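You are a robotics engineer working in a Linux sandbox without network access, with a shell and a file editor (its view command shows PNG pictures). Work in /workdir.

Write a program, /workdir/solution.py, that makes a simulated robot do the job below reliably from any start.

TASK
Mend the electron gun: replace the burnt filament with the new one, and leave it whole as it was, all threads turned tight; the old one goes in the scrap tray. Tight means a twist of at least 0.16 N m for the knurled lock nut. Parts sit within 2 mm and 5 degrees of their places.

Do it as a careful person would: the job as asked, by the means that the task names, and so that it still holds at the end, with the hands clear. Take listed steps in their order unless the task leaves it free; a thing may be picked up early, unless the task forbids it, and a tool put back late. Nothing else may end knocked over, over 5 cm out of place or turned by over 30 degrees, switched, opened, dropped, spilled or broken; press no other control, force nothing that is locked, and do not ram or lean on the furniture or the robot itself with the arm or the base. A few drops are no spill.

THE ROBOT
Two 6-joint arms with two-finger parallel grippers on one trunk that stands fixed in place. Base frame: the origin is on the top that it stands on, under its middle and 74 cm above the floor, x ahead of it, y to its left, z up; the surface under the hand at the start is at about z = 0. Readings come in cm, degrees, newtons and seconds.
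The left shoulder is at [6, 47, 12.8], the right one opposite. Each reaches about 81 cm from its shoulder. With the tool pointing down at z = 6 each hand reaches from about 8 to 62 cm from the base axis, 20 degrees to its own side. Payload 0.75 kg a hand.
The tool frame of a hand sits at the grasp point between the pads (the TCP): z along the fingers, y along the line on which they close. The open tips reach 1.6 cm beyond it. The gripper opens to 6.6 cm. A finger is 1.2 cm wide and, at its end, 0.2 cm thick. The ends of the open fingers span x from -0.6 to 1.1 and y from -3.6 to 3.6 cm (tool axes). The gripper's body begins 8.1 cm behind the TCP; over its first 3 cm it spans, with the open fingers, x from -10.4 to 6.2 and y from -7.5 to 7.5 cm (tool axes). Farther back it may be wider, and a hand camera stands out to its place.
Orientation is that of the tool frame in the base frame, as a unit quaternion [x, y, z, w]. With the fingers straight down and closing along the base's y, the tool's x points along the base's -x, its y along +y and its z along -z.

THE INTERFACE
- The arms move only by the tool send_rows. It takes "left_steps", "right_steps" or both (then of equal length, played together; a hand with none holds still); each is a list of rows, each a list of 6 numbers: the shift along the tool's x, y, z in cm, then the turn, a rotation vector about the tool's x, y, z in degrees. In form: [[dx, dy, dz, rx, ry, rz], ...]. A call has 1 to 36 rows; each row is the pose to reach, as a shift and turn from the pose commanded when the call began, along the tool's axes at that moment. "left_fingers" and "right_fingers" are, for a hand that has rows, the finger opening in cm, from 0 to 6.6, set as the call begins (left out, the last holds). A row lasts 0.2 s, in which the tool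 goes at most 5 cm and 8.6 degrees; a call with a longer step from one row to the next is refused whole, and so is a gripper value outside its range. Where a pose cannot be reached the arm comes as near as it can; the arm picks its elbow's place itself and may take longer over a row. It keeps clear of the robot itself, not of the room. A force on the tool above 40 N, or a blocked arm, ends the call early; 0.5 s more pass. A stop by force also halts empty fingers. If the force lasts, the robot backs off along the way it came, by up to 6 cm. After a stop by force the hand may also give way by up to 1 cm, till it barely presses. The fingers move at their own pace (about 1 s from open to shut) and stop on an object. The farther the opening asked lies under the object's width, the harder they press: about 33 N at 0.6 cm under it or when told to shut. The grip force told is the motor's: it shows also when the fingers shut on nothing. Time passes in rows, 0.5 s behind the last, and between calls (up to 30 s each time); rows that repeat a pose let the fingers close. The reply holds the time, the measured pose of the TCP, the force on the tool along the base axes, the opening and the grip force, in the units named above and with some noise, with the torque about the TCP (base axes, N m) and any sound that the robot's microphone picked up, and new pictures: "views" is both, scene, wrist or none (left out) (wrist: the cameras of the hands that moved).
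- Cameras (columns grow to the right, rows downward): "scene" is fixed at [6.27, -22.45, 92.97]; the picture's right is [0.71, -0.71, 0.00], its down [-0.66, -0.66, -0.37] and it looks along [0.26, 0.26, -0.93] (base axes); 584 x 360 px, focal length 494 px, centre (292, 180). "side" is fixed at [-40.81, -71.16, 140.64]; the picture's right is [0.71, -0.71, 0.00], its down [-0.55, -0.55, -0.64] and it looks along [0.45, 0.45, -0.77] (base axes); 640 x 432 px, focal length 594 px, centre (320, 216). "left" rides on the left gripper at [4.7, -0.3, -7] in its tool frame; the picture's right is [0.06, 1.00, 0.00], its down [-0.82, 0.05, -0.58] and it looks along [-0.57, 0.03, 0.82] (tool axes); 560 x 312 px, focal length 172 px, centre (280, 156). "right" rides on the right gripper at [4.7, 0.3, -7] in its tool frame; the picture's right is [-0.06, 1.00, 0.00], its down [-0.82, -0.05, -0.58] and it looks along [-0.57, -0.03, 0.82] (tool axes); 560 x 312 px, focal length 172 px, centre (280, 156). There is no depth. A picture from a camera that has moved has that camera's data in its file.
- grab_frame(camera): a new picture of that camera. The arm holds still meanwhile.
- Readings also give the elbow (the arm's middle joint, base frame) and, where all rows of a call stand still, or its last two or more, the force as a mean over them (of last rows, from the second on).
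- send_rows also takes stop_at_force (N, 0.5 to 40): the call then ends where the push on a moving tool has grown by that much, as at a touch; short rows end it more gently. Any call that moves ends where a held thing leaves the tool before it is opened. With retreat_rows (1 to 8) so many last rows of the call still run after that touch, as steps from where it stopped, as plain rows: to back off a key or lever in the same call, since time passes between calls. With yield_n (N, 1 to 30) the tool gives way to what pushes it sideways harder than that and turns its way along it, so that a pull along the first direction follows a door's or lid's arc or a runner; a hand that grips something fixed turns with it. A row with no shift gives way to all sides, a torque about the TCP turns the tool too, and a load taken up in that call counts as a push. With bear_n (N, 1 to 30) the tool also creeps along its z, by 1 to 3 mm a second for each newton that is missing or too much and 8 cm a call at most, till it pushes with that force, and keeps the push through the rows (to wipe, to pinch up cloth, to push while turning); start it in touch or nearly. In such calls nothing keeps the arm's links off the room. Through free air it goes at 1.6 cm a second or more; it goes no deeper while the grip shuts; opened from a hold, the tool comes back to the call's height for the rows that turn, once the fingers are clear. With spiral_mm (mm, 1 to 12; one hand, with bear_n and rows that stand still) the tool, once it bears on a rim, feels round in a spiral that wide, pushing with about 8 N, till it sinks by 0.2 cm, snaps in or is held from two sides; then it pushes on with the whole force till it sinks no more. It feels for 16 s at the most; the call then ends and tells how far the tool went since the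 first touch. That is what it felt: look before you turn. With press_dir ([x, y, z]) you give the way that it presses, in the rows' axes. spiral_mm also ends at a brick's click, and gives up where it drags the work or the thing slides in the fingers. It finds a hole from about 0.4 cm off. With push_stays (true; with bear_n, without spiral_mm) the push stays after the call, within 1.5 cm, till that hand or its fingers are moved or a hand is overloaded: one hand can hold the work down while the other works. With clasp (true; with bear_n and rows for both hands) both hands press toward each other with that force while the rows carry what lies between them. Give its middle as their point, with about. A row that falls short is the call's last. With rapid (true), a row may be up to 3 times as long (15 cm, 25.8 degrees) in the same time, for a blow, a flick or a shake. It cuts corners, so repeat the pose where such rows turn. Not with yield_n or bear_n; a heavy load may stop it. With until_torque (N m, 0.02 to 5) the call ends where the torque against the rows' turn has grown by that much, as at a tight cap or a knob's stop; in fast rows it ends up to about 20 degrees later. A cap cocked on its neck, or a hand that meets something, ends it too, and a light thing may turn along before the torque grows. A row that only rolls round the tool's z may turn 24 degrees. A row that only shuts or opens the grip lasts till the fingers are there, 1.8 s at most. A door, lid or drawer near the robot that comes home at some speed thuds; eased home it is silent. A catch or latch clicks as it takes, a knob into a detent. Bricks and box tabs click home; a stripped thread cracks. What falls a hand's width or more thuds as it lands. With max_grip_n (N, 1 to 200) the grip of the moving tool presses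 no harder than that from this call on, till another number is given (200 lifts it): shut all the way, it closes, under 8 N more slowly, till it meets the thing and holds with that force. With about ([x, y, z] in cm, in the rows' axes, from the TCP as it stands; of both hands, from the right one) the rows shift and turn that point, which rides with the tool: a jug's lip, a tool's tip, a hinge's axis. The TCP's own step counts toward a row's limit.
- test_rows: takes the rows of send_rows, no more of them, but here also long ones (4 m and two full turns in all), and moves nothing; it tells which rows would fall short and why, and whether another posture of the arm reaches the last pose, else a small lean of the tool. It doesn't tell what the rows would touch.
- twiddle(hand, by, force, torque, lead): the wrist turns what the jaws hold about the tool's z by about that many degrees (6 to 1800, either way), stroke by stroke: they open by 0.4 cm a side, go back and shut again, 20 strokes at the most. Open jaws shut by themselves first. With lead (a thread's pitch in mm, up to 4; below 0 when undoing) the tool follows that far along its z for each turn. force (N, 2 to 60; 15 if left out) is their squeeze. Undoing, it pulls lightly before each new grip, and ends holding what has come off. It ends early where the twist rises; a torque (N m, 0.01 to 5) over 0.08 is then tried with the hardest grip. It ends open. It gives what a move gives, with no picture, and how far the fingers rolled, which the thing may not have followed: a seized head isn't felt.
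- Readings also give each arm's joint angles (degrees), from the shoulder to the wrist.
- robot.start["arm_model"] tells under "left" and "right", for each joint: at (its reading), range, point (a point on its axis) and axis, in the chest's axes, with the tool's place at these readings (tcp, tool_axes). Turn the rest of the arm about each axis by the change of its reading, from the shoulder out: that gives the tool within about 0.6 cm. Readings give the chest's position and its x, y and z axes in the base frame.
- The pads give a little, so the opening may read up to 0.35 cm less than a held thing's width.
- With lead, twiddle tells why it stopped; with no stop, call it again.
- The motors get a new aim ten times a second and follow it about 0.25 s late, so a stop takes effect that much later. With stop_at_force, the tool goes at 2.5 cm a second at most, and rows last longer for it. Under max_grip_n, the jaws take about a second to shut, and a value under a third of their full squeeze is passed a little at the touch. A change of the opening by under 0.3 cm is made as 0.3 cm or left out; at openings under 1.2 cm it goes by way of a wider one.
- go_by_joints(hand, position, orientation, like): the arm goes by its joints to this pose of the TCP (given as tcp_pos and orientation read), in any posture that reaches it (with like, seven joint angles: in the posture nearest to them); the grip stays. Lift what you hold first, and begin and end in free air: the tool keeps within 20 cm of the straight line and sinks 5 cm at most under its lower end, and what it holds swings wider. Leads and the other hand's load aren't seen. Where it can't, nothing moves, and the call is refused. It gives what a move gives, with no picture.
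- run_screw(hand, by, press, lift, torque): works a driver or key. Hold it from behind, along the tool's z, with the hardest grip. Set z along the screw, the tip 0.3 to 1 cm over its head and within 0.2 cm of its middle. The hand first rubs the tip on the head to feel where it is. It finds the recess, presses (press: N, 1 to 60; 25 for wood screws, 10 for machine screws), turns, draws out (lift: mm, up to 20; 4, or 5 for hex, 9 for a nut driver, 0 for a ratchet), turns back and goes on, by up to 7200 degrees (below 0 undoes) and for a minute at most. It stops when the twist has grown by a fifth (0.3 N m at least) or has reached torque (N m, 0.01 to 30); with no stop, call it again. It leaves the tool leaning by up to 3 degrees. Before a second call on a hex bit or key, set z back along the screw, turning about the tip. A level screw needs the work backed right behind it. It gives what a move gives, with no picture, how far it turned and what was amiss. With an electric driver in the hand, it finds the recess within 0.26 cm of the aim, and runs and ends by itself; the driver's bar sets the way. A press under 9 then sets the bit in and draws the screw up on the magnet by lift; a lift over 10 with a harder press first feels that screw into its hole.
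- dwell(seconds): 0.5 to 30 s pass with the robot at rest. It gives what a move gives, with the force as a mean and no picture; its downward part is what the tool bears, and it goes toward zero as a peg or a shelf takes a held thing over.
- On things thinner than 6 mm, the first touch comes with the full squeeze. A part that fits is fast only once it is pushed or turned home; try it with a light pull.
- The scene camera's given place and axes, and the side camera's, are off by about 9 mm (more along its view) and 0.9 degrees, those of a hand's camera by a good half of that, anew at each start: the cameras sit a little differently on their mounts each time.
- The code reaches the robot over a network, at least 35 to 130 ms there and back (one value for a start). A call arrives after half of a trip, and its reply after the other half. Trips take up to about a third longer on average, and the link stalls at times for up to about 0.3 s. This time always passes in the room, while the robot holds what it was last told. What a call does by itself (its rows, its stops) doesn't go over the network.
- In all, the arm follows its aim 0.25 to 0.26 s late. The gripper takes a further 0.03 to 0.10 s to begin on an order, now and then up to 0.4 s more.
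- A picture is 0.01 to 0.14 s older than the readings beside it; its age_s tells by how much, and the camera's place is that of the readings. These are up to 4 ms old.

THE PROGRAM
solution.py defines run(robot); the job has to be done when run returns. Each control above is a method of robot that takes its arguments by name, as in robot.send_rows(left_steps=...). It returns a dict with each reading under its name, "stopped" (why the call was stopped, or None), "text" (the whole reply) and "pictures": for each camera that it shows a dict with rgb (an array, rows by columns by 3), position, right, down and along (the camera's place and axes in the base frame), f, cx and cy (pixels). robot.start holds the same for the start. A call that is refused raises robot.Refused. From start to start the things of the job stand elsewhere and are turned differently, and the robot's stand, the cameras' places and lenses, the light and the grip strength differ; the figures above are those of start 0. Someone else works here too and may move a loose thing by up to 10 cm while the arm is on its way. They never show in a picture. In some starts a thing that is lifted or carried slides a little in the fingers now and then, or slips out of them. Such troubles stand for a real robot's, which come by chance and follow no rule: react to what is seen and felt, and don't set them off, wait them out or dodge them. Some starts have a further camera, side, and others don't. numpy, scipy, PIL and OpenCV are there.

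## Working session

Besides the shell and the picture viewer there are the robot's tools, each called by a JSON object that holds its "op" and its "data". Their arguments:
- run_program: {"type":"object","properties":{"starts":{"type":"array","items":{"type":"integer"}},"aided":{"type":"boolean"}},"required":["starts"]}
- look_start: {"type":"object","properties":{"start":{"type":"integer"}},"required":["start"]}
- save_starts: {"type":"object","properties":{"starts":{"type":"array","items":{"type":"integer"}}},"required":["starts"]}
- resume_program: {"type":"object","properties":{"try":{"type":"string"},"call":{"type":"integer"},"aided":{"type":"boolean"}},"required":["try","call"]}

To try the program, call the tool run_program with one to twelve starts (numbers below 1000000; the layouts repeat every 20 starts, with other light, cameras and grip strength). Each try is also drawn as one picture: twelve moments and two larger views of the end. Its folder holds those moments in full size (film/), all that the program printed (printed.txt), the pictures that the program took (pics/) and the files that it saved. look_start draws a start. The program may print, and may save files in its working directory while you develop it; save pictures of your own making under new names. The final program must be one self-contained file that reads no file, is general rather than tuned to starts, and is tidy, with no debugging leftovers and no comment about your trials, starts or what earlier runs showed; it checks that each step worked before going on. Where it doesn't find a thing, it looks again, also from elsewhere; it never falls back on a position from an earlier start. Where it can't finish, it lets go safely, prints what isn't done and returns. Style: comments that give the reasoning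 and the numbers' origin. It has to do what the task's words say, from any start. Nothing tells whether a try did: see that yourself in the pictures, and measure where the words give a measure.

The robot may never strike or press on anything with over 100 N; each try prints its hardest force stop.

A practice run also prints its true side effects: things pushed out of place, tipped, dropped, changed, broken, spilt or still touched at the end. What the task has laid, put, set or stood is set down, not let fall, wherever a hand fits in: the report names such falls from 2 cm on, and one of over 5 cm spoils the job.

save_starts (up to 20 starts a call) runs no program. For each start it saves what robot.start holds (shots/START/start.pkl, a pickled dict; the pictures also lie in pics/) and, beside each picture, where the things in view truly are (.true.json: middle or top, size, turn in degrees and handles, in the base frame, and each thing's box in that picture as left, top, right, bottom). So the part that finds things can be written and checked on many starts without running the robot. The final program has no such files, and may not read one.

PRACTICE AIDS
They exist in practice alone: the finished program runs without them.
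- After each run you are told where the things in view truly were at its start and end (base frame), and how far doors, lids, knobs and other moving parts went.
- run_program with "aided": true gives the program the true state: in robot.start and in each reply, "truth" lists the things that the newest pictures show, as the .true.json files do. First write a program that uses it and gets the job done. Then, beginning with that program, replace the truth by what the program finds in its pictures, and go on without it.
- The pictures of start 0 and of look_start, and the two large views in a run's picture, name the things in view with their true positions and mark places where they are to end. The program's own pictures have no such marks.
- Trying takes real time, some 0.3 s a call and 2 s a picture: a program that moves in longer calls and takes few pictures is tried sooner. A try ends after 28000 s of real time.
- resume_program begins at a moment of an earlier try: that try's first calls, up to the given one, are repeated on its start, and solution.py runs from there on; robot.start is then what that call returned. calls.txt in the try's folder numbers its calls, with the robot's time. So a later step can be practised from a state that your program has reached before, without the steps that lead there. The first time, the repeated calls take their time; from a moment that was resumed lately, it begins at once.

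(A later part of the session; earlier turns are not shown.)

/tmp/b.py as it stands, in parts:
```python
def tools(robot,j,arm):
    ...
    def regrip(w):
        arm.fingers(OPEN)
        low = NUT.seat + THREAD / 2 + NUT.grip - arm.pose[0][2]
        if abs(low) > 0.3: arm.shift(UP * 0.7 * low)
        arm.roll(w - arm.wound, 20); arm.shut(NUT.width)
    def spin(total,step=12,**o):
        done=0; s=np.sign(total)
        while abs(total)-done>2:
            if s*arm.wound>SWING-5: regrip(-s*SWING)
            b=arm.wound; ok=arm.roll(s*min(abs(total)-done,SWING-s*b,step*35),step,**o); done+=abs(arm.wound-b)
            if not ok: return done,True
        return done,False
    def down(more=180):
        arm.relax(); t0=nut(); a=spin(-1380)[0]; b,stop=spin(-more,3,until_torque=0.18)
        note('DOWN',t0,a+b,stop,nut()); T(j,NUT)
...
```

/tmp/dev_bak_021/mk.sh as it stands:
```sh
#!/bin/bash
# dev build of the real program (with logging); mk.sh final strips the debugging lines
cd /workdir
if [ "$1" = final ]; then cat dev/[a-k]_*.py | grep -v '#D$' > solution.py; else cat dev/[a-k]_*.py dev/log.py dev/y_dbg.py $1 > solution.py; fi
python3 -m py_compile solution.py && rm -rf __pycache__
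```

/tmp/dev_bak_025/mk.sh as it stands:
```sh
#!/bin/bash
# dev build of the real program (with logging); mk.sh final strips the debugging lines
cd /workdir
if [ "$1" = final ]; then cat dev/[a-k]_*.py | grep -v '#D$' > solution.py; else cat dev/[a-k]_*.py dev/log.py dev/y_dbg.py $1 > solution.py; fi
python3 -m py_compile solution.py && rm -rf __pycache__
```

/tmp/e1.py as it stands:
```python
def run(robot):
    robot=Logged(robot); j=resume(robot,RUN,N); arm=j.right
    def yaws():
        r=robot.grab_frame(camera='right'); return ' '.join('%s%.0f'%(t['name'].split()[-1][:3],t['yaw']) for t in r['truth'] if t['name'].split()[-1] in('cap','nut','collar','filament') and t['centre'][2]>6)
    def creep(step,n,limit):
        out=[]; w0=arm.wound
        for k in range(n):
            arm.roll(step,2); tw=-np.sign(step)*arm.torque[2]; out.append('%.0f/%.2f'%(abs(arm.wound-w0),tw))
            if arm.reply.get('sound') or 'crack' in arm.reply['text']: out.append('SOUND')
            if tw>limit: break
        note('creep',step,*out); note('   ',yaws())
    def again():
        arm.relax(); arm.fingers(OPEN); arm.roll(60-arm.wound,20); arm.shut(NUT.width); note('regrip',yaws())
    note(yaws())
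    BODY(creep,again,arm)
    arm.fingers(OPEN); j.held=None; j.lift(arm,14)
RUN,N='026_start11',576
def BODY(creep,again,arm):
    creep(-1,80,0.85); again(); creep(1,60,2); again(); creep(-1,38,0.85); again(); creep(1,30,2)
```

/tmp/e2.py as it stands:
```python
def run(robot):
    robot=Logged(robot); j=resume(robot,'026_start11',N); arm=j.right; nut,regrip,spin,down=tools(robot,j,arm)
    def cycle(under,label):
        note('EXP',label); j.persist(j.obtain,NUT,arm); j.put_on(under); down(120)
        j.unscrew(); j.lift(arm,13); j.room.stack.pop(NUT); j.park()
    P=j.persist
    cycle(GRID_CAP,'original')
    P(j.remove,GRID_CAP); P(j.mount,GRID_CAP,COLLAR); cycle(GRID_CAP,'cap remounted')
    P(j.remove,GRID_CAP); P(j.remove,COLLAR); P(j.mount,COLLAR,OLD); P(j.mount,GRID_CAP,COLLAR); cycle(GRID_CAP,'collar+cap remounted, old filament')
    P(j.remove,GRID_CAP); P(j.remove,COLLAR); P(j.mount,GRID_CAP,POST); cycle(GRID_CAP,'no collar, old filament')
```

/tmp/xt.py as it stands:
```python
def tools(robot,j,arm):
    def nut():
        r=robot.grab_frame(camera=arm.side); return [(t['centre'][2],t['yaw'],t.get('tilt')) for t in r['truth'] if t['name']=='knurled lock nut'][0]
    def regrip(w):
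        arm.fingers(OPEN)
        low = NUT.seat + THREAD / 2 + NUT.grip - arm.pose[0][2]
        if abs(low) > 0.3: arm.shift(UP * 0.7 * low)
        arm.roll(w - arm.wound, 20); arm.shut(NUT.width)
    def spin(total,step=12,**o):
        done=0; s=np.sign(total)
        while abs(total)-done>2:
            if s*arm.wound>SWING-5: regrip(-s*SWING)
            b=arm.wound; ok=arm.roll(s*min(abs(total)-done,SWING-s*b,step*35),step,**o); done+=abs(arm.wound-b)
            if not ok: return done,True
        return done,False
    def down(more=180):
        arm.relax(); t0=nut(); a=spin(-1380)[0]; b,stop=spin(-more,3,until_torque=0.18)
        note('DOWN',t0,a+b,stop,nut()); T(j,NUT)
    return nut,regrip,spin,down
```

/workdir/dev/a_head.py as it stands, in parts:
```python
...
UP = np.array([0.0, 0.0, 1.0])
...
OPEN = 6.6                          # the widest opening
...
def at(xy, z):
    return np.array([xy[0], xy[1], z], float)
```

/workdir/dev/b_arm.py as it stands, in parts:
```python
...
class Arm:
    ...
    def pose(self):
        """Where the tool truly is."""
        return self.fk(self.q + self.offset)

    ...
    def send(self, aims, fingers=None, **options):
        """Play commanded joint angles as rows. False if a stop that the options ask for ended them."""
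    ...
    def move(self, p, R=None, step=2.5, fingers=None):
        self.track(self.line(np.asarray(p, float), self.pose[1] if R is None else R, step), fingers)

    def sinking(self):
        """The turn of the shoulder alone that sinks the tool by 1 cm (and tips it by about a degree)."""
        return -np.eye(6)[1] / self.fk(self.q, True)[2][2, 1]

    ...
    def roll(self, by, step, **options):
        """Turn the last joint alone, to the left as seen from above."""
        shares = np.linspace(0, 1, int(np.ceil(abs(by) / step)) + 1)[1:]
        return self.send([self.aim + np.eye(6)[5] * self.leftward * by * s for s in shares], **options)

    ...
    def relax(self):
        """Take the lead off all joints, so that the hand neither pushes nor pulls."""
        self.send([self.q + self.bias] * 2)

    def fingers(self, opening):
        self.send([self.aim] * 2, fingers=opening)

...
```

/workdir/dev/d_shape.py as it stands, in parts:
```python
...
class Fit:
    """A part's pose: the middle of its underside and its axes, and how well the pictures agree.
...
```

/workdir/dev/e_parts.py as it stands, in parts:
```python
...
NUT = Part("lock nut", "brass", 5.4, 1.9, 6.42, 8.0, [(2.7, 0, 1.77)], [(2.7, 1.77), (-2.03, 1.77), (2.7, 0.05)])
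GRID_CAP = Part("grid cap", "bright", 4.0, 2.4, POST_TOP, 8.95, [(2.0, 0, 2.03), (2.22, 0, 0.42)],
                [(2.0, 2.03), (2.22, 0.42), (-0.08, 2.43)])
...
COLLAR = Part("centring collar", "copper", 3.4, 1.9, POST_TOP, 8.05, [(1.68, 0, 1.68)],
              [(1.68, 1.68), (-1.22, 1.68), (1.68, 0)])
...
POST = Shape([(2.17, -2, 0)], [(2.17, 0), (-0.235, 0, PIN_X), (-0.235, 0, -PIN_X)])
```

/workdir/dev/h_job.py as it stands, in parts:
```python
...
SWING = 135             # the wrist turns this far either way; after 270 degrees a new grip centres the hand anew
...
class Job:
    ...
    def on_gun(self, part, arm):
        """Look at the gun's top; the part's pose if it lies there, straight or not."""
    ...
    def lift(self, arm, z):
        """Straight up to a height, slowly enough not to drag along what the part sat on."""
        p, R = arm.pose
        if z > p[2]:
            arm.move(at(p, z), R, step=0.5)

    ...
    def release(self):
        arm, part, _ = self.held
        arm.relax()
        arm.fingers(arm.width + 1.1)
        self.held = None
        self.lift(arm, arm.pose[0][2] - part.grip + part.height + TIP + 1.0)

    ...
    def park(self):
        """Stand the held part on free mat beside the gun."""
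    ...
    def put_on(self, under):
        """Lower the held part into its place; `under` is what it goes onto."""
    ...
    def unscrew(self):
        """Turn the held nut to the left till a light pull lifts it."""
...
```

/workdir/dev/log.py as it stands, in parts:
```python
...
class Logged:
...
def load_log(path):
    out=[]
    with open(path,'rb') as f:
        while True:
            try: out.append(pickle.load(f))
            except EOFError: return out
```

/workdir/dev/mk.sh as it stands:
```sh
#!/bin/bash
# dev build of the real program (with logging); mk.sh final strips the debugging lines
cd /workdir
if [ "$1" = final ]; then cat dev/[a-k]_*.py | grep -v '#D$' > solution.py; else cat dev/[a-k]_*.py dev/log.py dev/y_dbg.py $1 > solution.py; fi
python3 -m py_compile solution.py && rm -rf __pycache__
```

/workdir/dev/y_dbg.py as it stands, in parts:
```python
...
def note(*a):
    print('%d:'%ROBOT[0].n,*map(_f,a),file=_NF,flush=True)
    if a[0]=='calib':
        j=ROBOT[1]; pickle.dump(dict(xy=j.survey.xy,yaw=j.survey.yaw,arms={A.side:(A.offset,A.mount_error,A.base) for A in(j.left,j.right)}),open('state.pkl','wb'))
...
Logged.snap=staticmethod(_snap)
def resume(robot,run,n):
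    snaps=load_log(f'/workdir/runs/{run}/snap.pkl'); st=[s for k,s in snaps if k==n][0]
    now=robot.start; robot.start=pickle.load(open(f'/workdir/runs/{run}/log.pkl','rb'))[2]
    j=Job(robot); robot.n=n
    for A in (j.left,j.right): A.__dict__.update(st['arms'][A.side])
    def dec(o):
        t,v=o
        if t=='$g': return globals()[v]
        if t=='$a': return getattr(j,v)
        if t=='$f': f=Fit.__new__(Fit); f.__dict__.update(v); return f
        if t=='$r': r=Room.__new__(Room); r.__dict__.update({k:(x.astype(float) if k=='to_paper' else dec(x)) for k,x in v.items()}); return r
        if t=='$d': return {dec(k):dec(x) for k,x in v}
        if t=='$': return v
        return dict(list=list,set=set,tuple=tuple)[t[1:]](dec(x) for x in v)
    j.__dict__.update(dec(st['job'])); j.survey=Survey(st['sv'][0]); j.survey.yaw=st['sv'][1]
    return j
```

```bash
cd /workdir && for r in runs/026_start{2,6,9,5,10,11,12,13,14,16} runs/022_start{4,7,1,3} runs/025_start1 runs/028_start11; do python3 - $r <<'E'
import sys,re
L=open(sys.argv[1]+'/notes.txt').read().split('\n')
out=[]
for i,l in enumerate(L):
    if 'lowered grid' in l: low=l.split('miss')[1][:70]; tr=' '.join(L[i+1].split()[-4:])
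    if 'on gun? grid cap' in l and ' T ' in L[i+1]:
        out.append((re.search(r'cap \[.*?\] y\S+',L[i+1])[0],low,tr))
for o in out[-1:] if '028' not in sys.argv[1] else out: print(sys.argv[1][5:],'R2' if any('turned 16' in l or 'turned 17' in l or ' False (7' in l for l in L) else 'R1',*o)
E
done; grep -h "gripped grid" runs/026_start{2,6,9,5,10,11}/notes.txt | cut -c1-120
```

```text
026_start2 R1 cap [17.9, -0.4, 8.5] y-88.0  [0.00 0.01] 5 True [-0.06 0.05 0.02] yaw -0 0.04/0.35/3.2 0.04/0.50/1.5 0.03/0.64/4.8 0.02/0.77/5.3
026_start6 R1 cap [23.1, -0.6, 8.5] y-98.0  [-0.01 -0.01] 1 True [-0.04 -0.12 0.07] yaw -0 0.10/0.20/2.6 0.09/0.34/4.0 0.08/0.48/4.2 0.07/0.63/4.7
026_start9 R1 cap [23.0, -0.4, 8.5] y-85.0  [-0.00 0.01] 4 True [0.08 0.12 0.01] yaw 0 0.04/0.16/3.0 0.01/0.28/2.9 0.01/0.43/3.2 0.01/0.58/4.4
026_start5 R2 cap [22.9, 4.6, 8.5] y-87.0  [-0.00 -0.02] 7 True [-0.06 0.10 0.02] yaw -0 0.02/-0.01/-1.3 0.01/0.13/7.8 0.02/0.29/2.2 0.02/0.44/6.0
026_start10 R2 cap [23.1, 4.5, 8.5] y-82.0  [-0.03 -0.00] 6 True [0.03 -0.04 0.05] yaw -0 0.13/-0.02/-0.3 0.05/0.04/3.4 0.06/0.21/-0.9 0.05/0.34/5.0
026_start11 R2 cap [23.0, -0.5, 8.5] y-83.0  [0.01 0.01] 3 True [0.04 0.02 -0.04] yaw -0 -0.05/0.07/4.9 -0.03/0.23/1.6 -0.04/0.37/7.5 -0.04/0.52/5.3
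026_start12 R2 cap [23.1, -0.5, 8.5] y-90.0  [-0.03 0.01] 8 True [0.01 0.09 -0.00] yaw 0 0.19/0.45/2.8 -0.00/0.41/4.6 -0.00/0.56/5.6 -0.00/0.71/4.4
026_start13 R2 cap [23.1, -0.5, 8.5] y-86.0  [-0.01 0.00] 4 True [0.07 0.07 -0.07] yaw -0 -0.05/0.01/-1.0 -0.07/0.15/0.8 -0.06/0.30/5.6 -0.07/0.44/3.1
026_start14 R2 cap [22.9, -0.6, 8.5] y-86.0  [0.02 0.01] 3 True [-0.01 0.04 -0.00] yaw 0 0.01/0.21/1.8 0.00/0.35/1.7 0.01/0.50/4.1 -0.00/0.64/5.3
026_start16 R2 cap [23.0, 4.5, 8.5] y-87.0  [-0.02 0.02] 2 True [-0.04 -0.05 0.01] yaw -0 0.15/-0.24/0.7 0.03/-0.21/1.7 0.04/-0.05/0.4 0.01/0.07/5.4
022_start4 R1 cap [18.1, -0.6, 8.5] y-74.0  [-0.03 0.01] 7 True [-0.05 0.04 0.00] yaw 0 0.03/0.10/1.8 0.00/0.22/2.4 0.01/0.38/3.3 0.00/0.52/4.8
022_start7 R1 cap [22.9, -0.4, 8.5] y-87.0  [-0.00 0.01] 5 True [-0.04 0.08 0.02] yaw -0 0.03/0.00/-0.2 0.02/0.14/2.6 0.02/0.29/3.4 0.02/0.44/5.0
022_start1 R2 cap [22.9, -0.5, 8.5] y-87.0  [-0.05 0.10] 8 True [-0.06 0.07 -0.06] yaw 0 0.27/0.56/1.6 -0.02/0.43/-0.7 -0.06/0.54/2.9 -0.06/0.68/2.0
022_start3 R2 cap [22.8, -0.5, 8.5] y-86.0  [0.03 0.12] 8 True [-0.07 0.07 -0.02] yaw -0 0.17/0.39/2.3 -0.00/0.37/-0.1 -0.02/0.50/2.4 -0.02/0.66/3.6
025_start1 R2 cap [23.0, -0.5, 8.5] y-87.0  [0.03 0.01] 4 True [-0.02 0.05 -0.01] yaw 0 0.08/0.26/4.1 0.06/0.39/2.4 0.06/0.54/4.8 -0.01/0.61/9.1
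028_start11 R2 cap [22.9, -0.6, 8.5] y-79.0  [-0.00 0.01] 5 True [-0.07 0.03 -0.06] yaw 0 -0.05/0.16/1.5 -0.06/0.31/1.2 -0.06/0.46/4.8 -0.06/0.60/5.9
028_start11 R2 cap [23.1, -0.5, 8.5] y-75.0  [-0.02 -0.02] 3 True [0.06 -0.00 -0.04] yaw 0 -0.03/-0.04/-0.1 -0.04/0.10/2.7 -0.04/0.25/2.5 -0.04/0.41/3.5
028_start11 R2 cap [23.0, -0.3, 8.4] y-75.0  [-0.02 0.01] 2 True [0.01 0.06 -0.05] yaw -0 -0.05/-0.04/3.6 -0.04/0.13/1.6 -0.04/0.28/3.9 -0.05/0.42/4.3
205: gripped grid cap miss [-0.13 0.03 -0.04] w 3.91 in hand [-0.16 0.06 2.25] [0.02 -0.12 0.08] 0.00 0.82
423: gripped grid cap miss [-0.11 0.06 0.01] w 3.91 in hand [-0.12 0.06 2.32] [-0.02 -0.10 -0.12] 0.07 0.92
211: gripped grid cap miss [-0.00 -0.04 -0.06] w 3.92 in hand [-0.08 0.06 2.12] [-0.39 -0.01 0.11] 0.07 0.71
456: gripped grid cap miss [-0.01 0.10 -0.08] w 3.92 in hand [0.02 0.05 2.26] [0.33 0.26 0.06] 0.39 0.85
208: gripped grid cap miss [-0.01 0.06 0.02] w 3.92 in hand [-0.05 -0.05 2.38] [0.16 0.37 0.15] 0.18 0.74
937: gripped grid cap miss [-0.02 0.02 0.04] w 3.89 in hand [-0.04 -0.05 2.35] [0.04 -0.20 0.01] 0.02 0.88
217: gripped grid cap miss [-0.02 0.20 0.12] w 3.89 in hand [-0.03 0.01 2.26] [0.03 0.11 -0.16] 0.02 0.78
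439: gripped grid cap miss [-0.03 0.00 -0.06] w 3.89 in hand [-0.04 -0.00 2.28] [0.16 0.19 -0.05] 0.24 0.92
261: gripped grid cap miss [0.04 0.12 0.14] w 3.92 in hand [0.01 -0.18 2.35] [-0.29 0.79 -0.40] 0.08 0.67
617: gripped grid cap miss [-0.05 -0.03 0.05] w 3.92 in hand [0.00 -0.19 2.32] [-0.33 -0.28 -0.10] -0.04 0.89
212: gripped grid cap miss [0.01 0.01 -0.01] w 3.94 in hand [-0.04 0.10 2.37] [-0.18 0.15 -0.19] 0.18 0.76
440: gripped grid cap miss [-0.01 0.06 -0.02] w 3.94 in hand [-0.04 0.08 2.40] [0.16 0.16 -0.18] 0.31 0.86
```

```bash
cd /workdir
cat > /tmp/e3.py <<'E'
def run(robot):
    robot=Logged(robot); j=resume(robot,'028_start11',1160); arm=j.right; nut,regrip,spin,down=tools(robot,j,arm)
    def yaws():
        r=robot.grab_frame(camera='right'); return ' '.join('%s%.0f/%.1f'%(t['name'].split()[-1][:3],t['yaw'],t['centre'][2]) for t in r['truth'] if t['name'].split()[-1] in('cap','nut','collar','filament') and t['centre'][2]>6)
    def creep(step,n,limit):
        out=[]; w0=arm.wound
        for k in range(n):
            arm.roll(step,2); tw=-np.sign(step)*arm.torque[2]; out.append('%.0f/%.2f'%(abs(arm.wound-w0),tw))
            if 'crack' in arm.reply['text']: out.append('SOUND')
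            if tw>limit: break
        note('creep',step,*out); note('   ',yaws())
    note(yaws()); regrip(SWING)
    note(spin(-170,3,until_torque=0.18),yaws()); regrip(SWING)
    note(spin(-260,3,until_torque=0.18),yaws())
    regrip(SWING); creep(-1.5,80,1.2); regrip(0); creep(1.5,60,2)
    arm.fingers(OPEN); j.held=None; j.lift(arm,14)
E
cat /tmp/xt.py /tmp/e3.py > /tmp/b.py && dev/mk.sh /tmp/b.py; python3 - <<'E'
import sys; sys.path.insert(0,'/workdir/dev'); from log import *
s=load_log('/workdir/runs/028_start11/snap.pkl'); print(s[0][0],s[-1][0],len(s))
E
sed -n '955,968p' runs/028_start11/calls.txt; head -3 runs/028_start11/calls.txt;  grep -n "^116[0-2] " runs/028_start11/calls.txt
```

```text
198 1224 1027
955 1878.0 s send_rows
956 1879.2 s send_rows
957 1880.4 s send_rows
958 1881.6 s send_rows
959 1882.6 s send_rows
960 1883.8 s send_rows
961 1886.4 s send_rows
962 1888.8 s send_rows
963 1891.6 s send_rows
964 1893.6 s send_rows
965 1893.7 s grab_frame
966 1895.8 s send_rows
967 1895.8 s grab_frame
968 1898.0 s send_rows
1 4.6 s send_rows
2 8.0 s send_rows
3 8.1 s grab_frame
1160:1160 2249.8 s send_rows
1161:1161 2259.1 s send_rows
1162:1162 2259.2 s grab_frame
```

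```bash
cd /workdir && python3 - <<'E'
s=open('dev/y_dbg.py').read()
s=s.replace("def resume(robot,run,n):","def resume(robot,run,n,root=None):").replace("robot.start=pickle.load(open(f'/workdir/runs/{run}/log.pkl','rb'))[2]","robot.start=pickle.load(open(f'/workdir/runs/{root or run}/log.pkl','rb'))[2]")
open('dev/y_dbg.py','w').write(s)
E
sed -i "s/resume(robot,'028_start11',1160)/resume(robot,'028_start11',1161,'026_start11')/" /tmp/e3.py && cat /tmp/xt.py /tmp/e3.py > /tmp/b.py && dev/mk.sh /tmp/b.py
```

```text
(no output)
```

{"op": "resume_program", "data": {"try": "028_start11", "call": 1161, "aided": true}}

```text
start 11: the program crashed; ended at 2363 s after 20 calls; force stops 2, the hardest at 60 N; side effects: none; picture: runs/029_start11/film.png
truly, at the start (base frame, cm): new filament middle [15.7, 14.2, 1.5], turned 75.0 degrees; dust cap middle [23.0, -0.5, 9.3], turned -90.0 degrees; knurled lock nut middle [23.0, -0.5, 7.3], turned -90.0 degrees; scrap top [37.0, 20.2, 0.4], turned -67.0 degrees; leaflet middle [55.5, 1.2, 13.3], turned -87.0 degrees; filament holder middle [25.5, 15.1, 0.8], turned -88.0 degrees; scrap tray middle [37.0, 20.2, 1.3], turned -67.0 degrees
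truly, at the end (base frame, cm): 
truly, parts that move: curing box door turns from 0 (shut) to 110 (open) degrees: 0 at the start, 0 to 0 on the way, 0 at the end
Traceback (most recent call last):
  File "solution.py", line 1601, in run
    regrip(SWING); creep(-1.5,80,1.2); regrip(0); creep(1.5,60,2)
    ~~~~~~^^^^^^^
  File "solution.py", line 1575, in regrip
    arm.roll(w - arm.wound, 20); arm.shut(NUT.width)
                                 ~~~~~~~~^^^^^^^^^^^
  File "solution.py", line 301, in shut
    self.fingers(0)
    ~~~~~~~~~~~~^^^
  File "solution.py", line 297, in fingers
    self.send([self.aim] * 2, fingers=opening)
    ~~~~~~~~~^^^^^^^^^^^^^^^^^^^^^^^^^^^^^^^^^
  File "solution.py", line 169, in send
    raise Trouble(f"the {self.side} arm was stopped: {why}")
<run_path>.Trouble: the right arm was stopped: stopped in row 1 (right hand): the force on the tool passed its limit at 60 N (the readings are from after the stop); the commanded pose is now the measured one
```

```bash
cd /workdir && cut -c1-600 runs/029_start11/notes.txt; python3 - <<'E'
import sys; sys.path.insert(0,'/workdir/dev'); from log import *
L=load_log('/workdir/runs/029_start11/log.pkl')
for n,kw,rep,t in L[1:]:
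    if n=='send_rows': print(len(kw['right_steps']),kw.get('right_fingers'),kw.get('until_torque'),rep['right_tcp_pos'],rep['right_joint angles'][6],rep['right_force'],rep['right_ft_torque'][2],rep['right_width'],(rep['stopped'] or '')[:90], [l for l in rep['text'].split('\n') if 'sound' in l])
E
```

```text
1162: 
1169: (np.float64(169.6999995187312), False) 
1177: (np.float64(259.7000004497218), False) 
2 6.6 None [23.73, 0.88, 12.96] -1.2 [1.6, 4.2, 1.8] 0.0 6.59  []
14 None None [23.93, 1.36, 10.5] -1.2 [1.1, 1.7, 3.9] 0.02 6.59  []
7 None None [23.59, 1.46, 10.29] -134.2 [-2.2, -2.6, 1.2] -0.09 6.59  []
2 0.0 None [24.91, 1.05, 10.3] -134.7 [1.4, -5.7, 0.7] -0.02 0.0  []
35 None 0.18 [24.97, 0.98, 10.25] -30.2 [3.2, 0.7, 2.6] 0.08 0.0  []
22 None 0.18 [25.75, 0.54, 10.25] 35.0 [3.1, -6.9, 1.4] 0.21 0.0  []
2 6.6 None [24.04, 1.26, 10.23] 35.4 [-1.0, -4.0, 0.4] 0.05 6.51  []
7 None None [24.16, 1.62, 9.31] 35.5 [1.3, 1.2, 2.8] 0.09 6.51  []
9 None None [19.0, 1.61, 8.88] -131.5 [-22.1, -19.6, 14.8] -1.46 6.59  []
2 0.0 None [24.08, 1.38, 8.94] -134.8 [-2.2, -6.1, 0.2] -0.13 0.0  []
35 None 0.18 [24.03, 1.34, 8.73] -30.1 [-2.0, -4.7, 0.1] 0.08 0.0  []
35 None 0.18 [24.07, 1.48, 8.7] 74.8 [0.5, -2.8, 0.2] 0.08 0.0  []
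17 None 0.18 [24.04, 1.45, 8.67] 124.9 [-1.1, -2.3, 0.4] 0.11 0.0  []
2 6.6 None [24.35, 1.42, 8.97] 125.3 [0.2, -3.4, 1.2] 0.04 6.59  []
3 None None [24.35, 1.42, 8.96] 125.3 [1.8, 3.1, 9.8] 0.03 6.59  []
14 None None [18.76, 1.65, 8.36] -131.2 [-22.4, -19.2, 16.5] -1.49 6.59  []
2 0.0 None [19.32, 0.63, 8.17] -132.0 [-1.1, -4.1, -2.2] 0.06 4.17 stopped in row 1 (right hand): the force on the tool passed its limit at 60 N (the reading []
```

```bash
cd /workdir
cat > /tmp/e4.py <<'E'
def run(robot):
    robot=Logged(robot); j=resume(robot,RUN,N); arm=j.right; nut,regrip,spin,down=tools(robot,j,arm); P=j.persist
    def yaws():
        r=robot.grab_frame(camera='right'); return ' '.join('%s%.0f/%.1f'%(t['name'].split()[-1][:3],t['yaw'],t['centre'][2]) for t in r['truth'] if t['name'].split()[-1] in('cap','nut','collar','filament') and t['centre'][2]>6)
    def creep(step,n,limit):
        out=[]; w0=arm.wound
        for k in range(n):
            arm.roll(step,2); tw=-np.sign(step)*arm.torque[2]; out.append('%.0f/%.2f'%(abs(arm.wound-w0),tw))
            if tw>limit: break
        note('creep',step,*out); note('   ',yaws())
    def cycle(label):
        note('EXP',label); P(j.obtain,NUT,arm); j.put_on(GRID_CAP); note('   ',yaws()); down(120)
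        j.unscrew(); j.lift(arm,13); j.room.stack.pop(NUT); j.park()
    def cap(by,under=COLLAR):
        P(j.obtain,GRID_CAP,arm); j.put_on(under); arm.relax(); arm.roll(by,3); j.release(); note('   cap',yaws()); j.on_gun(GRID_CAP,arm)
    BODY(**locals())
E
cat > /tmp/e4a.py <<'E'
RUN,N='026_start11',198
def BODY(j,P,cap,cycle,spin,regrip,creep,arm,yaws,**k):
    P(j.remove,GRID_CAP); cap(-22); cycle('cap turned cw')
    P(j.remove,GRID_CAP); P(j.remove,COLLAR); cap(20,POST)
    note('EXP no collar'); P(j.obtain,NUT,arm); j.put_on(GRID_CAP); arm.relax()
    note(spin(-1380),yaws()); note(spin(-600,3,until_torque=0.18),yaws())
    regrip(SWING); creep(-1.5,60,1.0); regrip(0); creep(1.5,50,2)
    arm.fingers(OPEN); j.held=None; j.lift(arm,14)
E
cat /tmp/xt.py /tmp/e4.py /tmp/e4a.py > /tmp/b.py && dev/mk.sh /tmp/b.py
```

```text
(no output)
```

{"op": "resume_program", "data": {"try": "026_start11", "call": 198, "aided": true}}

```text
start 11: the program ran to its end; ended at 1316 s after 533 calls; force stops 0; side effects: none; picture: runs/030_start11/film.png
truly, at the start (base frame, cm): new filament middle [15.7, 14.2, 1.5], turned 75.0 degrees; dust cap middle [23.0, -0.5, 9.3], turned -90.0 degrees; knurled lock nut middle [23.0, -0.5, 7.3], turned -90.0 degrees; scrap top [37.0, 20.2, 0.4], turned -67.0 degrees; leaflet middle [55.5, 1.2, 13.3], turned -87.0 degrees; filament holder middle [25.5, 15.1, 0.8], turned -88.0 degrees; scrap tray middle [37.0, 20.2, 1.3], turned -67.0 degrees
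truly, at the end (base frame, cm): new filament middle [15.7, 14.2, 1.5], turned 75.0 degrees; centring collar middle [21.8, -20.8, 0.8], turned -92.0 degrees; copper spacer middle [21.8, -20.8, 1.4], turned -92.0 degrees; grid cap middle [23.0, -0.5, 8.4], turned -86.0 degrees; dust cap middle [21.7, -13.5, 1.1], turned -91.0 degrees; knurled lock nut middle [23.0, -0.5, 7.2], turned 140.0 degrees; scrap top [37.0, 20.2, 0.4], turned -67.0 degrees; filament holder middle [25.5, 15.1, 0.8], turned -88.0 degrees; scrap tray middle [37.0, 20.2, 1.3], turned -67.0 degrees; leaflet middle [55.5, 1.2, 13.3], turned -87.0 degrees; curing box door middle [45.7, 73.9, 25.2], turned to 0.0 degrees (shut 0.0, open 110.0); curing box middle [35.1, 77.0, 24.5], turned 90.0 degrees
truly, parts that move: curing box door turns from 0 (shut) to 110 (open) degrees: 0 at the start, 0 to 0 on the way, 0 at the end
```

```bash
cd /workdir && grep -h "EXP\|DOWN\|HITCH\|  T \|creep\|float64(1\|nut[0-9-]\|cap[0-9-]\|True) \|False) " runs/030_start11/notes.txt | grep -v "examined\|on gun" | cut -c1-800
```

```text
289:    cap cap-109/8.5
293: EXP cap turned cw
340:     cap-109/8.5 nut160/7.7
369: DOWN (7.7, 160.0, 0) 1498.90 False (7.3, 102.0, 0)
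369:   T cap [23.0, -0.5, 8.5] y-110.0 t0; nut [23.0, -0.5, 7.3] y102.0 t0;
551:    cap cap-87/8.4
555: EXP no collar
627: (np.float64(1379.3000048371082), False) cap-86/8.4 nut-140/7.3
640: (np.float64(458.60000341115745), True) cap-86/8.4 nut121/7.2
674: creep -1.50 1/0.14 2/0.24 4/0.25 5/0.38 6/0.36 8/0.37 9/0.28 11/0.34 12/0.39 14/0.48 15/0.60 16/0.65 18/0.69 20/0.54 21/0.64 22/0.64 24/0.12 26/0.16 28/0.22 29/0.23 30/0.23 32/0.29 33/0.34 35/0.38 36/0.45 38/0.50 39/0.49 40/0.81 41/0.99 43/1.09
675:     cap-86/8.4 nut117/7.2
728: creep 1.50 0/0.70 1/0.85 2/0.92 4/0.82 6/0.91 7/0.83 9/0.81 10/0.88 12/0.88 13/0.84 15/0.53 17/0.54 18/0.54 20/0.69 21/0.72 23/0.77 24/0.82 25/0.81 27/0.31 29/0.32 31/0.33 32/0.34 33/0.54 35/0.57 36/0.58 38/0.62 39/0.66 41/0.72 42/0.73 44/0.22 46/0.39 47/0.36 48/0.46 50/0.38 51/0.57 52/0.58 54/0.54 56/0.61 57/0.69 59/0.56 61/0.42 62/0.29 64/0.17 66/0.13 67/0.13 69/0.12 70/0.09 72/0.14 73/0.16 75/0.12
729:     cap-86/8.4 nut140/7.2
```

```bash
cd /workdir
cat > /tmp/e4a.py <<'E'
RUN,N='026_start2',192
def BODY(j,P,cap,cycle,spin,regrip,creep,arm,yaws,**k):
    for by in (0.1,12,-12):
        P(j.remove,GRID_CAP); cap(by); cycle('cap turned %d'%by)
E
cat /tmp/xt.py /tmp/e4.py /tmp/e4a.py > /tmp/b.py && dev/mk.sh /tmp/b.py
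```

```text
(no output)
```

{"op": "resume_program", "data": {"try": "026_start2", "call": 192, "aided": true}}

```text
start 2: the program ran to its end; ended at 1773 s after 740 calls; force stops 0; side effects: none; picture: runs/031_start2/film.png
truly, at the start (base frame, cm): new filament middle [9.1, 3.9, 1.5], turned 164.0 degrees; dust cap middle [18.0, -0.5, 9.3], turned -90.0 degrees; knurled lock nut middle [18.0, -0.5, 7.3], turned -90.0 degrees; scrap top [31.4, 17.1, 0.4], turned -76.0 degrees; leaflet middle [41.1, -12.7, 13.3], turned -91.0 degrees; scrap tray middle [31.4, 17.1, 1.3], turned -76.0 degrees; filament holder middle [19.7, 18.4, 0.8], turned -114.0 degrees
truly, at the end (base frame, cm): new filament middle [9.1, 3.9, 1.5], turned 164.0 degrees; grid cap middle [18.0, -0.5, 8.5], turned -79.0 degrees; dust cap middle [16.7, -13.4, 1.1], turned -91.0 degrees; knurled lock nut middle [9.3, -13.3, 0.9], turned 134.0 degrees; scrap top [31.4, 17.1, 0.4], turned -76.0 degrees; leaflet middle [41.1, -12.7, 13.3], turned -91.0 degrees; filament holder middle [19.7, 18.4, 0.8], turned -114.0 degrees; scrap tray middle [31.4, 17.1, 1.3], turned -76.0 degrees; curing box door middle [40.7, 73.9, 25.2], turned to 0.0 degrees (shut 0.0, open 110.0); curing box middle [30.1, 77.0, 24.5], turned 90.0 degrees
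truly, parts that move: curing box door turns from 0 (shut) to 110 (open) degrees: 0 at the start, 0 to 0 on the way, 0 at the end
```

```bash
cd /workdir && grep -h "EXP\|DOWN\|HITCH\|  T \|cap[0-9-]" runs/031_start2/notes.txt | grep -v "examined\|on gun" | cut -c1-300
```

```text
274:    cap cap-84/8.5
278: EXP cap turned 0
334:     cap-85/8.5 nut-129/7.7
363: DOWN (7.7, -129.0, 0) 1421.40 True (7.3, -120.0, 0)
363:   T cap [18.0, -0.5, 8.5] y-85.0 t0; nut [18.0, -0.5, 7.3] y-120.0 t0;
516:    cap cap-67/8.5
520: EXP cap turned 12
569:     cap-68/8.5 nut135/7.7
598: DOWN (7.7, 135.0, 0) 1498.80 False (7.3, 72.0, 0)
598:   T cap [18.0, -0.5, 8.5] y-68.0 t0; nut [18.0, -0.5, 7.3] y72.0 t0;
759:    cap cap-81/8.5
763: EXP cap turned -12
839:     cap-80/8.5 nut135/7.7
869: DOWN (7.7, 135.0, 0) 1498.40 False (7.3, 73.0, 0)
869:   T cap [18.0, -0.5, 8.5] y-80.0 t0; nut [18.0, -0.5, 7.3] y73.0 t0;
```

```bash
cd /workdir; python3 - <<'E'
import sys,re,collections; sys.path.insert(0,'/workdir/dev'); from log import *
for r in ['026_start2','026_start6','026_start11','026_start12','031_start2']:
    L=load_log(f'runs/{r}/log.pkl'); seen=collections.defaultdict(list)
    for k,(n,kw,rep,t) in enumerate(L[1:],1):
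        for l in rep['text'].split('\n'):
            key=re.sub(r'[-\d.,\[\] ]+',' ',l)[:70]
            seen[key].append(k)
    print(r,[(k,v[:6]) for k,v in seen.items() if len(v)<25])
E
```

```text
026_start2 [('stopped in row (right hand): the torque grew by the amount asked; the ', [558])]
026_start6 [('stopped in row (right hand): the torque grew by the amount asked; the ', [583])]
026_start11 [('stopped in row (right hand): the held thing left the tool; the command', [246]), ('stopped in row (right hand): the torque grew by the amount asked; the ', [577])]
026_start12 [('stopped in row (right hand): the torque grew by the amount asked; the ', [617])]
031_start2 [('stopped in row (right hand): the torque grew by the amount asked; the ', [170])]
```

```bash
cd /workdir && cat > /tmp/e5.py <<'E'
def run(robot):
    robot=Logged(robot); j=resume(robot,RUN,N); arm=j.right; nut,regrip,spin,down=tools(robot,j,arm); P=j.persist
    def where():
        r=robot.grab_frame(camera='right'); return ' '.join('%s%s/%.0f'%(t['name'].split()[-1][:3],t['centre'],t['yaw']) for t in r['truth'] if t['name'].split()[-1] in('cap','nut','collar','spacer') and t['centre'][2]>6)
    def cycle(label):
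        P(j.obtain,NUT,arm); a=where(); j.put_on(GRID_CAP); b=where(); arm.relax()
        s=spin(-1380)[0]; t,stop=spin(-130,3,until_torque=0.18)
        note('RESULT',label,'R1' if stop else 'R2',s+t,'|',a,'|',b,'|',where())
        j.unscrew(); j.lift(arm,13); j.room.stack.pop(NUT); j.park()
        return stop
    def grip():
        fit=j.on_gun(GRID_CAP,arm); P(j.grasp,arm,GRID_CAP,Fit(at(fit.p,GRID_CAP.seat)),0)
    def push(n):
        arm.relax(); z=arm.pose[0][2]; aim=arm.aim
        for k in range(1,int(n/2*10/2)+1): arm.send([aim+arm.sinking()*(0.45+0.2*k)]*2)
        note('  pushed',arm.force,arm.pose[0][2]-z); arm.send([aim]*3)
    def none(): pass
    def touch(): grip(); j.release()
    def bob(h):
        def f():
            grip(); p,R=arm.pose; j.lift(arm,p[2]+h); note('  bob',arm.pose[0]-p,where()); arm.move(p+UP*0.1,R,step=0.3); note('  back',arm.pose[0]-p); j.release()
        return f
    def full(mode):
        def f():
            P(j.obtain,GRID_CAP,arm); old=arm.lower
            if mode=='drop': arm.lower=lambda z:old(z+0.62)
            try:
                import types
                if mode=='drop':
                    GRID_CAP.seat+=0.0
                    real=arm.lower
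                    def low(z):
                        r=old(z+0.75); 
                        if not r: raise StopIteration
                        return r
                    arm.lower=low
                j.put_on(COLLAR)
            except StopIteration: note('  drop from',where()); j.room.stack[GRID_CAP]=9.7
            del arm.lower
            if mode=='push': push(4)
            j.release(); j.on_gun(GRID_CAP,arm); note('  mounted',where())
        def g():
            arm.lower=arm.lower; f()
        return g
    def press(): grip(); push(4); j.release()
    BODY(**locals())
RUN,N='026_start11',198
def BODY(cycle,none,touch,bob,full,press,**k):
    for name,m in (('none',none),('none',none),('touch',touch),('bob .4',bob(0.4)),('bob 1',bob(1.0)),('drop',full('drop')),('drop',full('drop'))):
        m()
        if not cycle(name): break
    for name,m in (('press',press),('full push',full('push')),('full drop',full('drop'))):
        m(); cycle(name)
E
cat /tmp/xt.py /tmp/e5.py > /tmp/b.py && dev/mk.sh /tmp/b.py
```

```text
(no output)
```

{"op": "resume_program", "data": {"try": "026_start11", "call": 198, "aided": true}}

```text
start 11: the program crashed; ended at 1949 s after 776 calls; force stops 0; side effects: none; picture: runs/032_start11/film.png
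truly, at the start (base frame, cm): new filament middle [15.7, 14.2, 1.5], turned 75.0 degrees; dust cap middle [23.0, -0.5, 9.3], turned -90.0 degrees; knurled lock nut middle [23.0, -0.5, 7.3], turned -90.0 degrees; scrap top [37.0, 20.2, 0.4], turned -67.0 degrees; leaflet middle [55.5, 1.2, 13.3], turned -87.0 degrees; filament holder middle [25.5, 15.1, 0.8], turned -88.0 degrees; scrap tray middle [37.0, 20.2, 1.3], turned -67.0 degrees
truly, at the end (base frame, cm): new filament middle [15.7, 14.2, 1.5], turned 75.0 degrees; grid cap middle [23.0, -0.5, 8.5], turned -77.0 degrees; dust cap middle [21.7, -13.5, 1.1], turned -91.0 degrees; knurled lock nut middle [29.0, -14.8, 0.9], turned 163.0 degrees; scrap top [37.0, 20.2, 0.4], turned -67.0 degrees; filament holder middle [25.5, 15.1, 0.8], turned -88.0 degrees; leaflet middle [55.5, 1.2, 13.3], turned -87.0 degrees; scrap tray middle [37.0, 20.2, 1.3], turned -67.0 degrees; curing box door middle [45.7, 73.9, 25.2], turned to 0.0 degrees (shut 0.0, open 110.0); curing box middle [35.1, 77.0, 24.5], turned 90.0 degrees
truly, parts that move: curing box door turns from 0 (shut) to 110 (open) degrees: 0 at the start, 0 to 0 on the way, 0 at the end
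Traceback (most recent call last):
  File "solution.py", line 1632, in run
    BODY(**locals())
    ~~~~^^^^^^^^^^^^
  File "solution.py", line 1639, in BODY
    m(); cycle(name)
    ~^^
  File "solution.py", line 1629, in g
    arm.lower=arm.lower; f()
                         ~^^
  File "solution.py", line 1611, in f
    P(j.obtain,GRID_CAP,arm); old=arm.lower
    ~^^^^^^^^^^^^^^^^^^^^^^^
  File "solution.py", line 1457, in persist
    return step(*arguments)
  File "solution.py", line 1224, in obtain
    fit = self.on_gun(part, arm)
  File "solution.py", line 1073, in on_gun
    self.travel(arm, p, R, OPEN)
    ~~~~~~~~~~~^^^^^^^^^^^^^^^^^
  File "solution.py", line 953, in travel
    arm.move(at(here, level))
    ~~~~~~~~^^^^^^^^^^^^^^^^^
  File "solution.py", line 210, in move
    self.track(self.line(np.asarray(p, float), self.pose[1] if R is None else R, step), fingers)
    ~~~~~~~~~~^^^^^^^^^^^^^^^^^^^^^^^^^^^^^^^^^^^^^^^^^^^^^^^^^^^^^^^^^^^^^^^^^^^^^^^^^^^^^^^^^^
  File "solution.py", line 185, in track
    self.send(aims + aims[-1:], fingers)
    ~~~~~~~~~^^^^^^^^^^^^^^^^^^^^^^^^^^^
  File "solution.py", line 157, in send
    self.take(self.robot.send_rows(**call))
              ~~~~~~~~~~~~~~~~~~~~^^^^^^^^
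  File "solution.py", line 1502, in call
    pickle.dump((s.n,s.snap()),s.g); s.g.flush()
    ~~~~~~~~~~~^^^^^^^^^^^^^^^^^^^^
_pickle.PicklingError: Can't pickle <class '<run_path>.Arm'>: import of module '<run_path>' failed
```

```bash
cd /workdir; grep -h "RESULT\|HITCH\|  bob\|  back\|pushed\|mounted" runs/032_start11/notes.txt | cut -c1-330
```

```text
277: RESULT none R1 1448.60 | cap[22.9, -0.6, 8.5]/-87 | cap[23.0, -0.5, 8.5]/-88 nut[23.0, -0.5, 7.7]/160 | cap[23.0, -0.5, 8.5]/-88 nut[23.0, -0.5, 7.3]/152
421: RESULT none R1 1444.90 | cap[22.9, -0.7, 8.5]/-86 | cap[23.0, -0.5, 8.5]/-85 nut[23.0, -0.5, 7.7]/164 | cap[23.0, -0.5, 8.5]/-85 nut[23.0, -0.5, 7.3]/158
579: RESULT touch R1 1443.60 | cap[23.0, -0.6, 8.5]/-84 | cap[23.0, -0.5, 8.5]/-82 nut[23.0, -0.5, 7.7]/166 | cap[23.0, -0.5, 8.5]/-82 nut[23.0, -0.5, 7.3]/158
656:   bob [-0.02 -0.01 0.24] cap[22.9, -0.5, 8.8]/-81
657:   back [-0.03 0.00 0.13]
740: RESULT bob .4 R2 1508.50 | cap[22.9, -0.5, 8.5]/-81 | cap[22.9, -0.5, 8.5]/-80 nut[23.0, -0.5, 7.7]/163 | cap[23.0, -0.5, 8.5]/-80 nut[23.0, -0.5, 7.3]/92
827:   pushed [-2.90 -9.50 15.80] -0.04
912: RESULT press R2 1508.30 | cap[22.9, -0.5, 8.5]/-78 | cap[22.9, -0.5, 8.5]/-78 nut[23.0, -0.5, 7.7]/163 | cap[23.0, -0.5, 8.5]/-79 nut[23.0, -0.5, 7.3]/89
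```

```bash
cd /workdir; for r in runs/026_start{2,6,9} runs/022_start{4,7,0} runs/031_start2 runs/026_start{5,10,11,12,13,14,16} runs/022_start{1,3} runs/025_start1 runs/028_start11 runs/030_start11; do python3 - $r <<'E'
import sys,re
L=open(sys.argv[1]+'/notes.txt').read().split('\n')
for i,l in enumerate(L):
    if 'lowered grid' in l:
        tr=[x.split('/') for x in L[i+1].split()[1:]]
        print(sys.argv[1][5:],l.split('True')[-1].split('False')[-1][:19],' '.join(a+'/'+b for a,b,c in tr[-10:]))
E
done
```

```text
026_start2  [-0.06 0.05 0.02]  0.92/0.32 0.88/0.44 0.55/0.25 0.49/0.35 0.33/0.34 0.05/0.21 0.04/0.35 0.04/0.50 0.03/0.64 0.02/0.77
026_start6  [-0.04 -0.12 0.07] 0.86/0.06 0.77/0.12 0.65/0.15 0.57/0.22 0.44/0.24 0.15/0.10 0.10/0.20 0.09/0.34 0.08/0.48 0.07/0.63
026_start9  [0.08 0.12 0.01] y 0.71/-0.07 0.71/0.08 0.61/0.13 0.37/0.04 0.36/0.18 0.05/0.02 0.04/0.16 0.01/0.28 0.01/0.43 0.01/0.58
022_start4  [-0.05 0.04 0.00]  0.71/-0.12 0.65/-0.03 0.23/-0.29 0.23/-0.14 0.20/-0.03 0.05/-0.03 0.03/0.10 0.00/0.22 0.01/0.38 0.00/0.52
022_start7  [-0.04 0.08 0.02]  0.71/-0.22 0.69/-0.09 0.48/-0.15 0.39/-0.09 0.22/-0.11 0.18/-0.00 0.03/0.00 0.02/0.14 0.02/0.29 0.02/0.44
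031_start2  [0.05 0.02 0.06] y 0.94/0.30 0.60/0.11 0.49/0.14 0.46/0.27 0.19/0.15 0.16/0.27 0.08/0.34 0.07/0.48 0.06/0.61 0.06/0.77
031_start2  [0.09 -0.10 0.01]  1.01/0.11 0.70/-0.04 0.66/0.06 0.56/0.12 0.32/0.02 0.24/0.09 0.09/0.09 0.02/0.17 0.01/0.32 0.01/0.47
031_start2  [0.11 0.06 1.69] y 2.37/-0.02 2.32/0.07 2.18/0.09 1.80/-0.15 1.79/-0.01 1.71/0.06 1.71/0.22 1.72/0.37 1.69/0.50
031_start2  [0.07 -0.01 0.05]  1.02/0.09 0.74/-0.04 0.73/0.10 0.47/-0.01 0.46/0.13 0.21/0.03 0.18/0.15 0.07/0.19 0.05/0.32 0.05/0.47
026_start5  [-0.06 0.10 0.02]  0.65/-0.28 0.65/-0.13 0.48/-0.15 0.36/-0.12 0.28/-0.05 0.03/-0.15 0.02/-0.01 0.01/0.13 0.02/0.29 0.02/0.44
026_start10  [0.03 -0.04 0.05]  1.00/-0.05 0.93/0.03 0.52/-0.24 0.49/-0.12 0.30/-0.16 0.18/-0.12 0.13/-0.02 0.05/0.04 0.06/0.21 0.05/0.34
026_start11  [0.04 0.02 -0.04]  0.65/-0.13 0.46/-0.18 0.36/-0.13 0.08/-0.25 0.00/-0.18 -0.00/-0.04 -0.05/0.07 -0.03/0.23 -0.04/0.37 -0.04/0.52
026_start12  [0.01 0.09 -0.00]  0.52/-0.12 0.52/0.03 0.42/0.08 0.24/0.05 0.24/0.20 0.21/0.32 0.19/0.45 -0.00/0.41 -0.00/0.56 -0.00/0.71
026_start13  [0.07 0.07 -0.07]  0.87/0.03 0.64/-0.04 0.55/0.01 0.24/-0.14 0.22/-0.02 0.09/0.01 -0.05/0.01 -0.07/0.15 -0.06/0.30 -0.07/0.44
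026_start14  [-0.01 0.04 -0.00] 0.70/-0.00 0.68/0.13 0.65/0.24 0.24/-0.01 0.23/0.12 0.02/0.07 0.01/0.21 0.00/0.35 0.01/0.50 -0.00/0.64
026_start16  [-0.04 -0.05 0.01] 0.72/-0.57 0.72/-0.42 0.62/-0.37 0.60/-0.24 0.20/-0.49 0.17/-0.37 0.15/-0.24 0.03/-0.21 0.04/-0.05 0.01/0.07
022_start1  [-0.06 0.07 -0.06] 0.98/0.37 0.91/0.45 0.48/0.17 0.47/0.32 0.42/0.42 0.40/0.54 0.27/0.56 -0.02/0.43 -0.06/0.54 -0.06/0.68
022_start3  [-0.07 0.07 -0.02] 0.75/0.08 0.74/0.22 0.73/0.35 0.38/0.16 0.32/0.25 0.24/0.31 0.17/0.39 -0.00/0.37 -0.02/0.50 -0.02/0.66
025_start1  [-0.02 0.05 -0.01] 0.69/-0.03 0.69/0.12 0.69/0.26 0.21/-0.06 0.20/0.08 0.19/0.22 0.08/0.26 0.06/0.39 0.06/0.54 -0.01/0.61
028_start11  [-0.07 0.03 -0.06] 0.92/0.24 0.75/0.21 0.38/-0.01 0.24/0.00 0.11/0.02 -0.04/0.02 -0.05/0.16 -0.06/0.31 -0.06/0.46 -0.06/0.60
028_start11  [0.06 -0.00 -0.04] 0.71/-0.20 0.58/-0.17 0.57/-0.03 0.33/-0.13 -0.02/-0.32 -0.02/-0.17 -0.03/-0.04 -0.04/0.10 -0.04/0.25 -0.04/0.41
028_start11  [0.01 0.06 -0.05]  0.72/-0.17 0.34/-0.40 0.32/-0.26 0.20/-0.24 0.18/-0.11 -0.05/-0.19 -0.05/-0.04 -0.04/0.13 -0.04/0.28 -0.05/0.42
030_start11  [0.02 -0.03 -0.03] 0.61/-0.29 0.55/-0.21 0.47/-0.14 0.23/-0.23 0.13/-0.18 -0.02/-0.18 -0.02/-0.03 -0.04/0.10 -0.04/0.25 -0.03/0.41
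030_start11  [0.01 0.08 -0.02]  0.75/-0.23 0.73/-0.10 0.67/-0.01 0.41/-0.12 0.33/-0.05 -0.02/-0.25 -0.00/-0.08 -0.01/0.06 -0.01/0.21 -0.02/0.35
```

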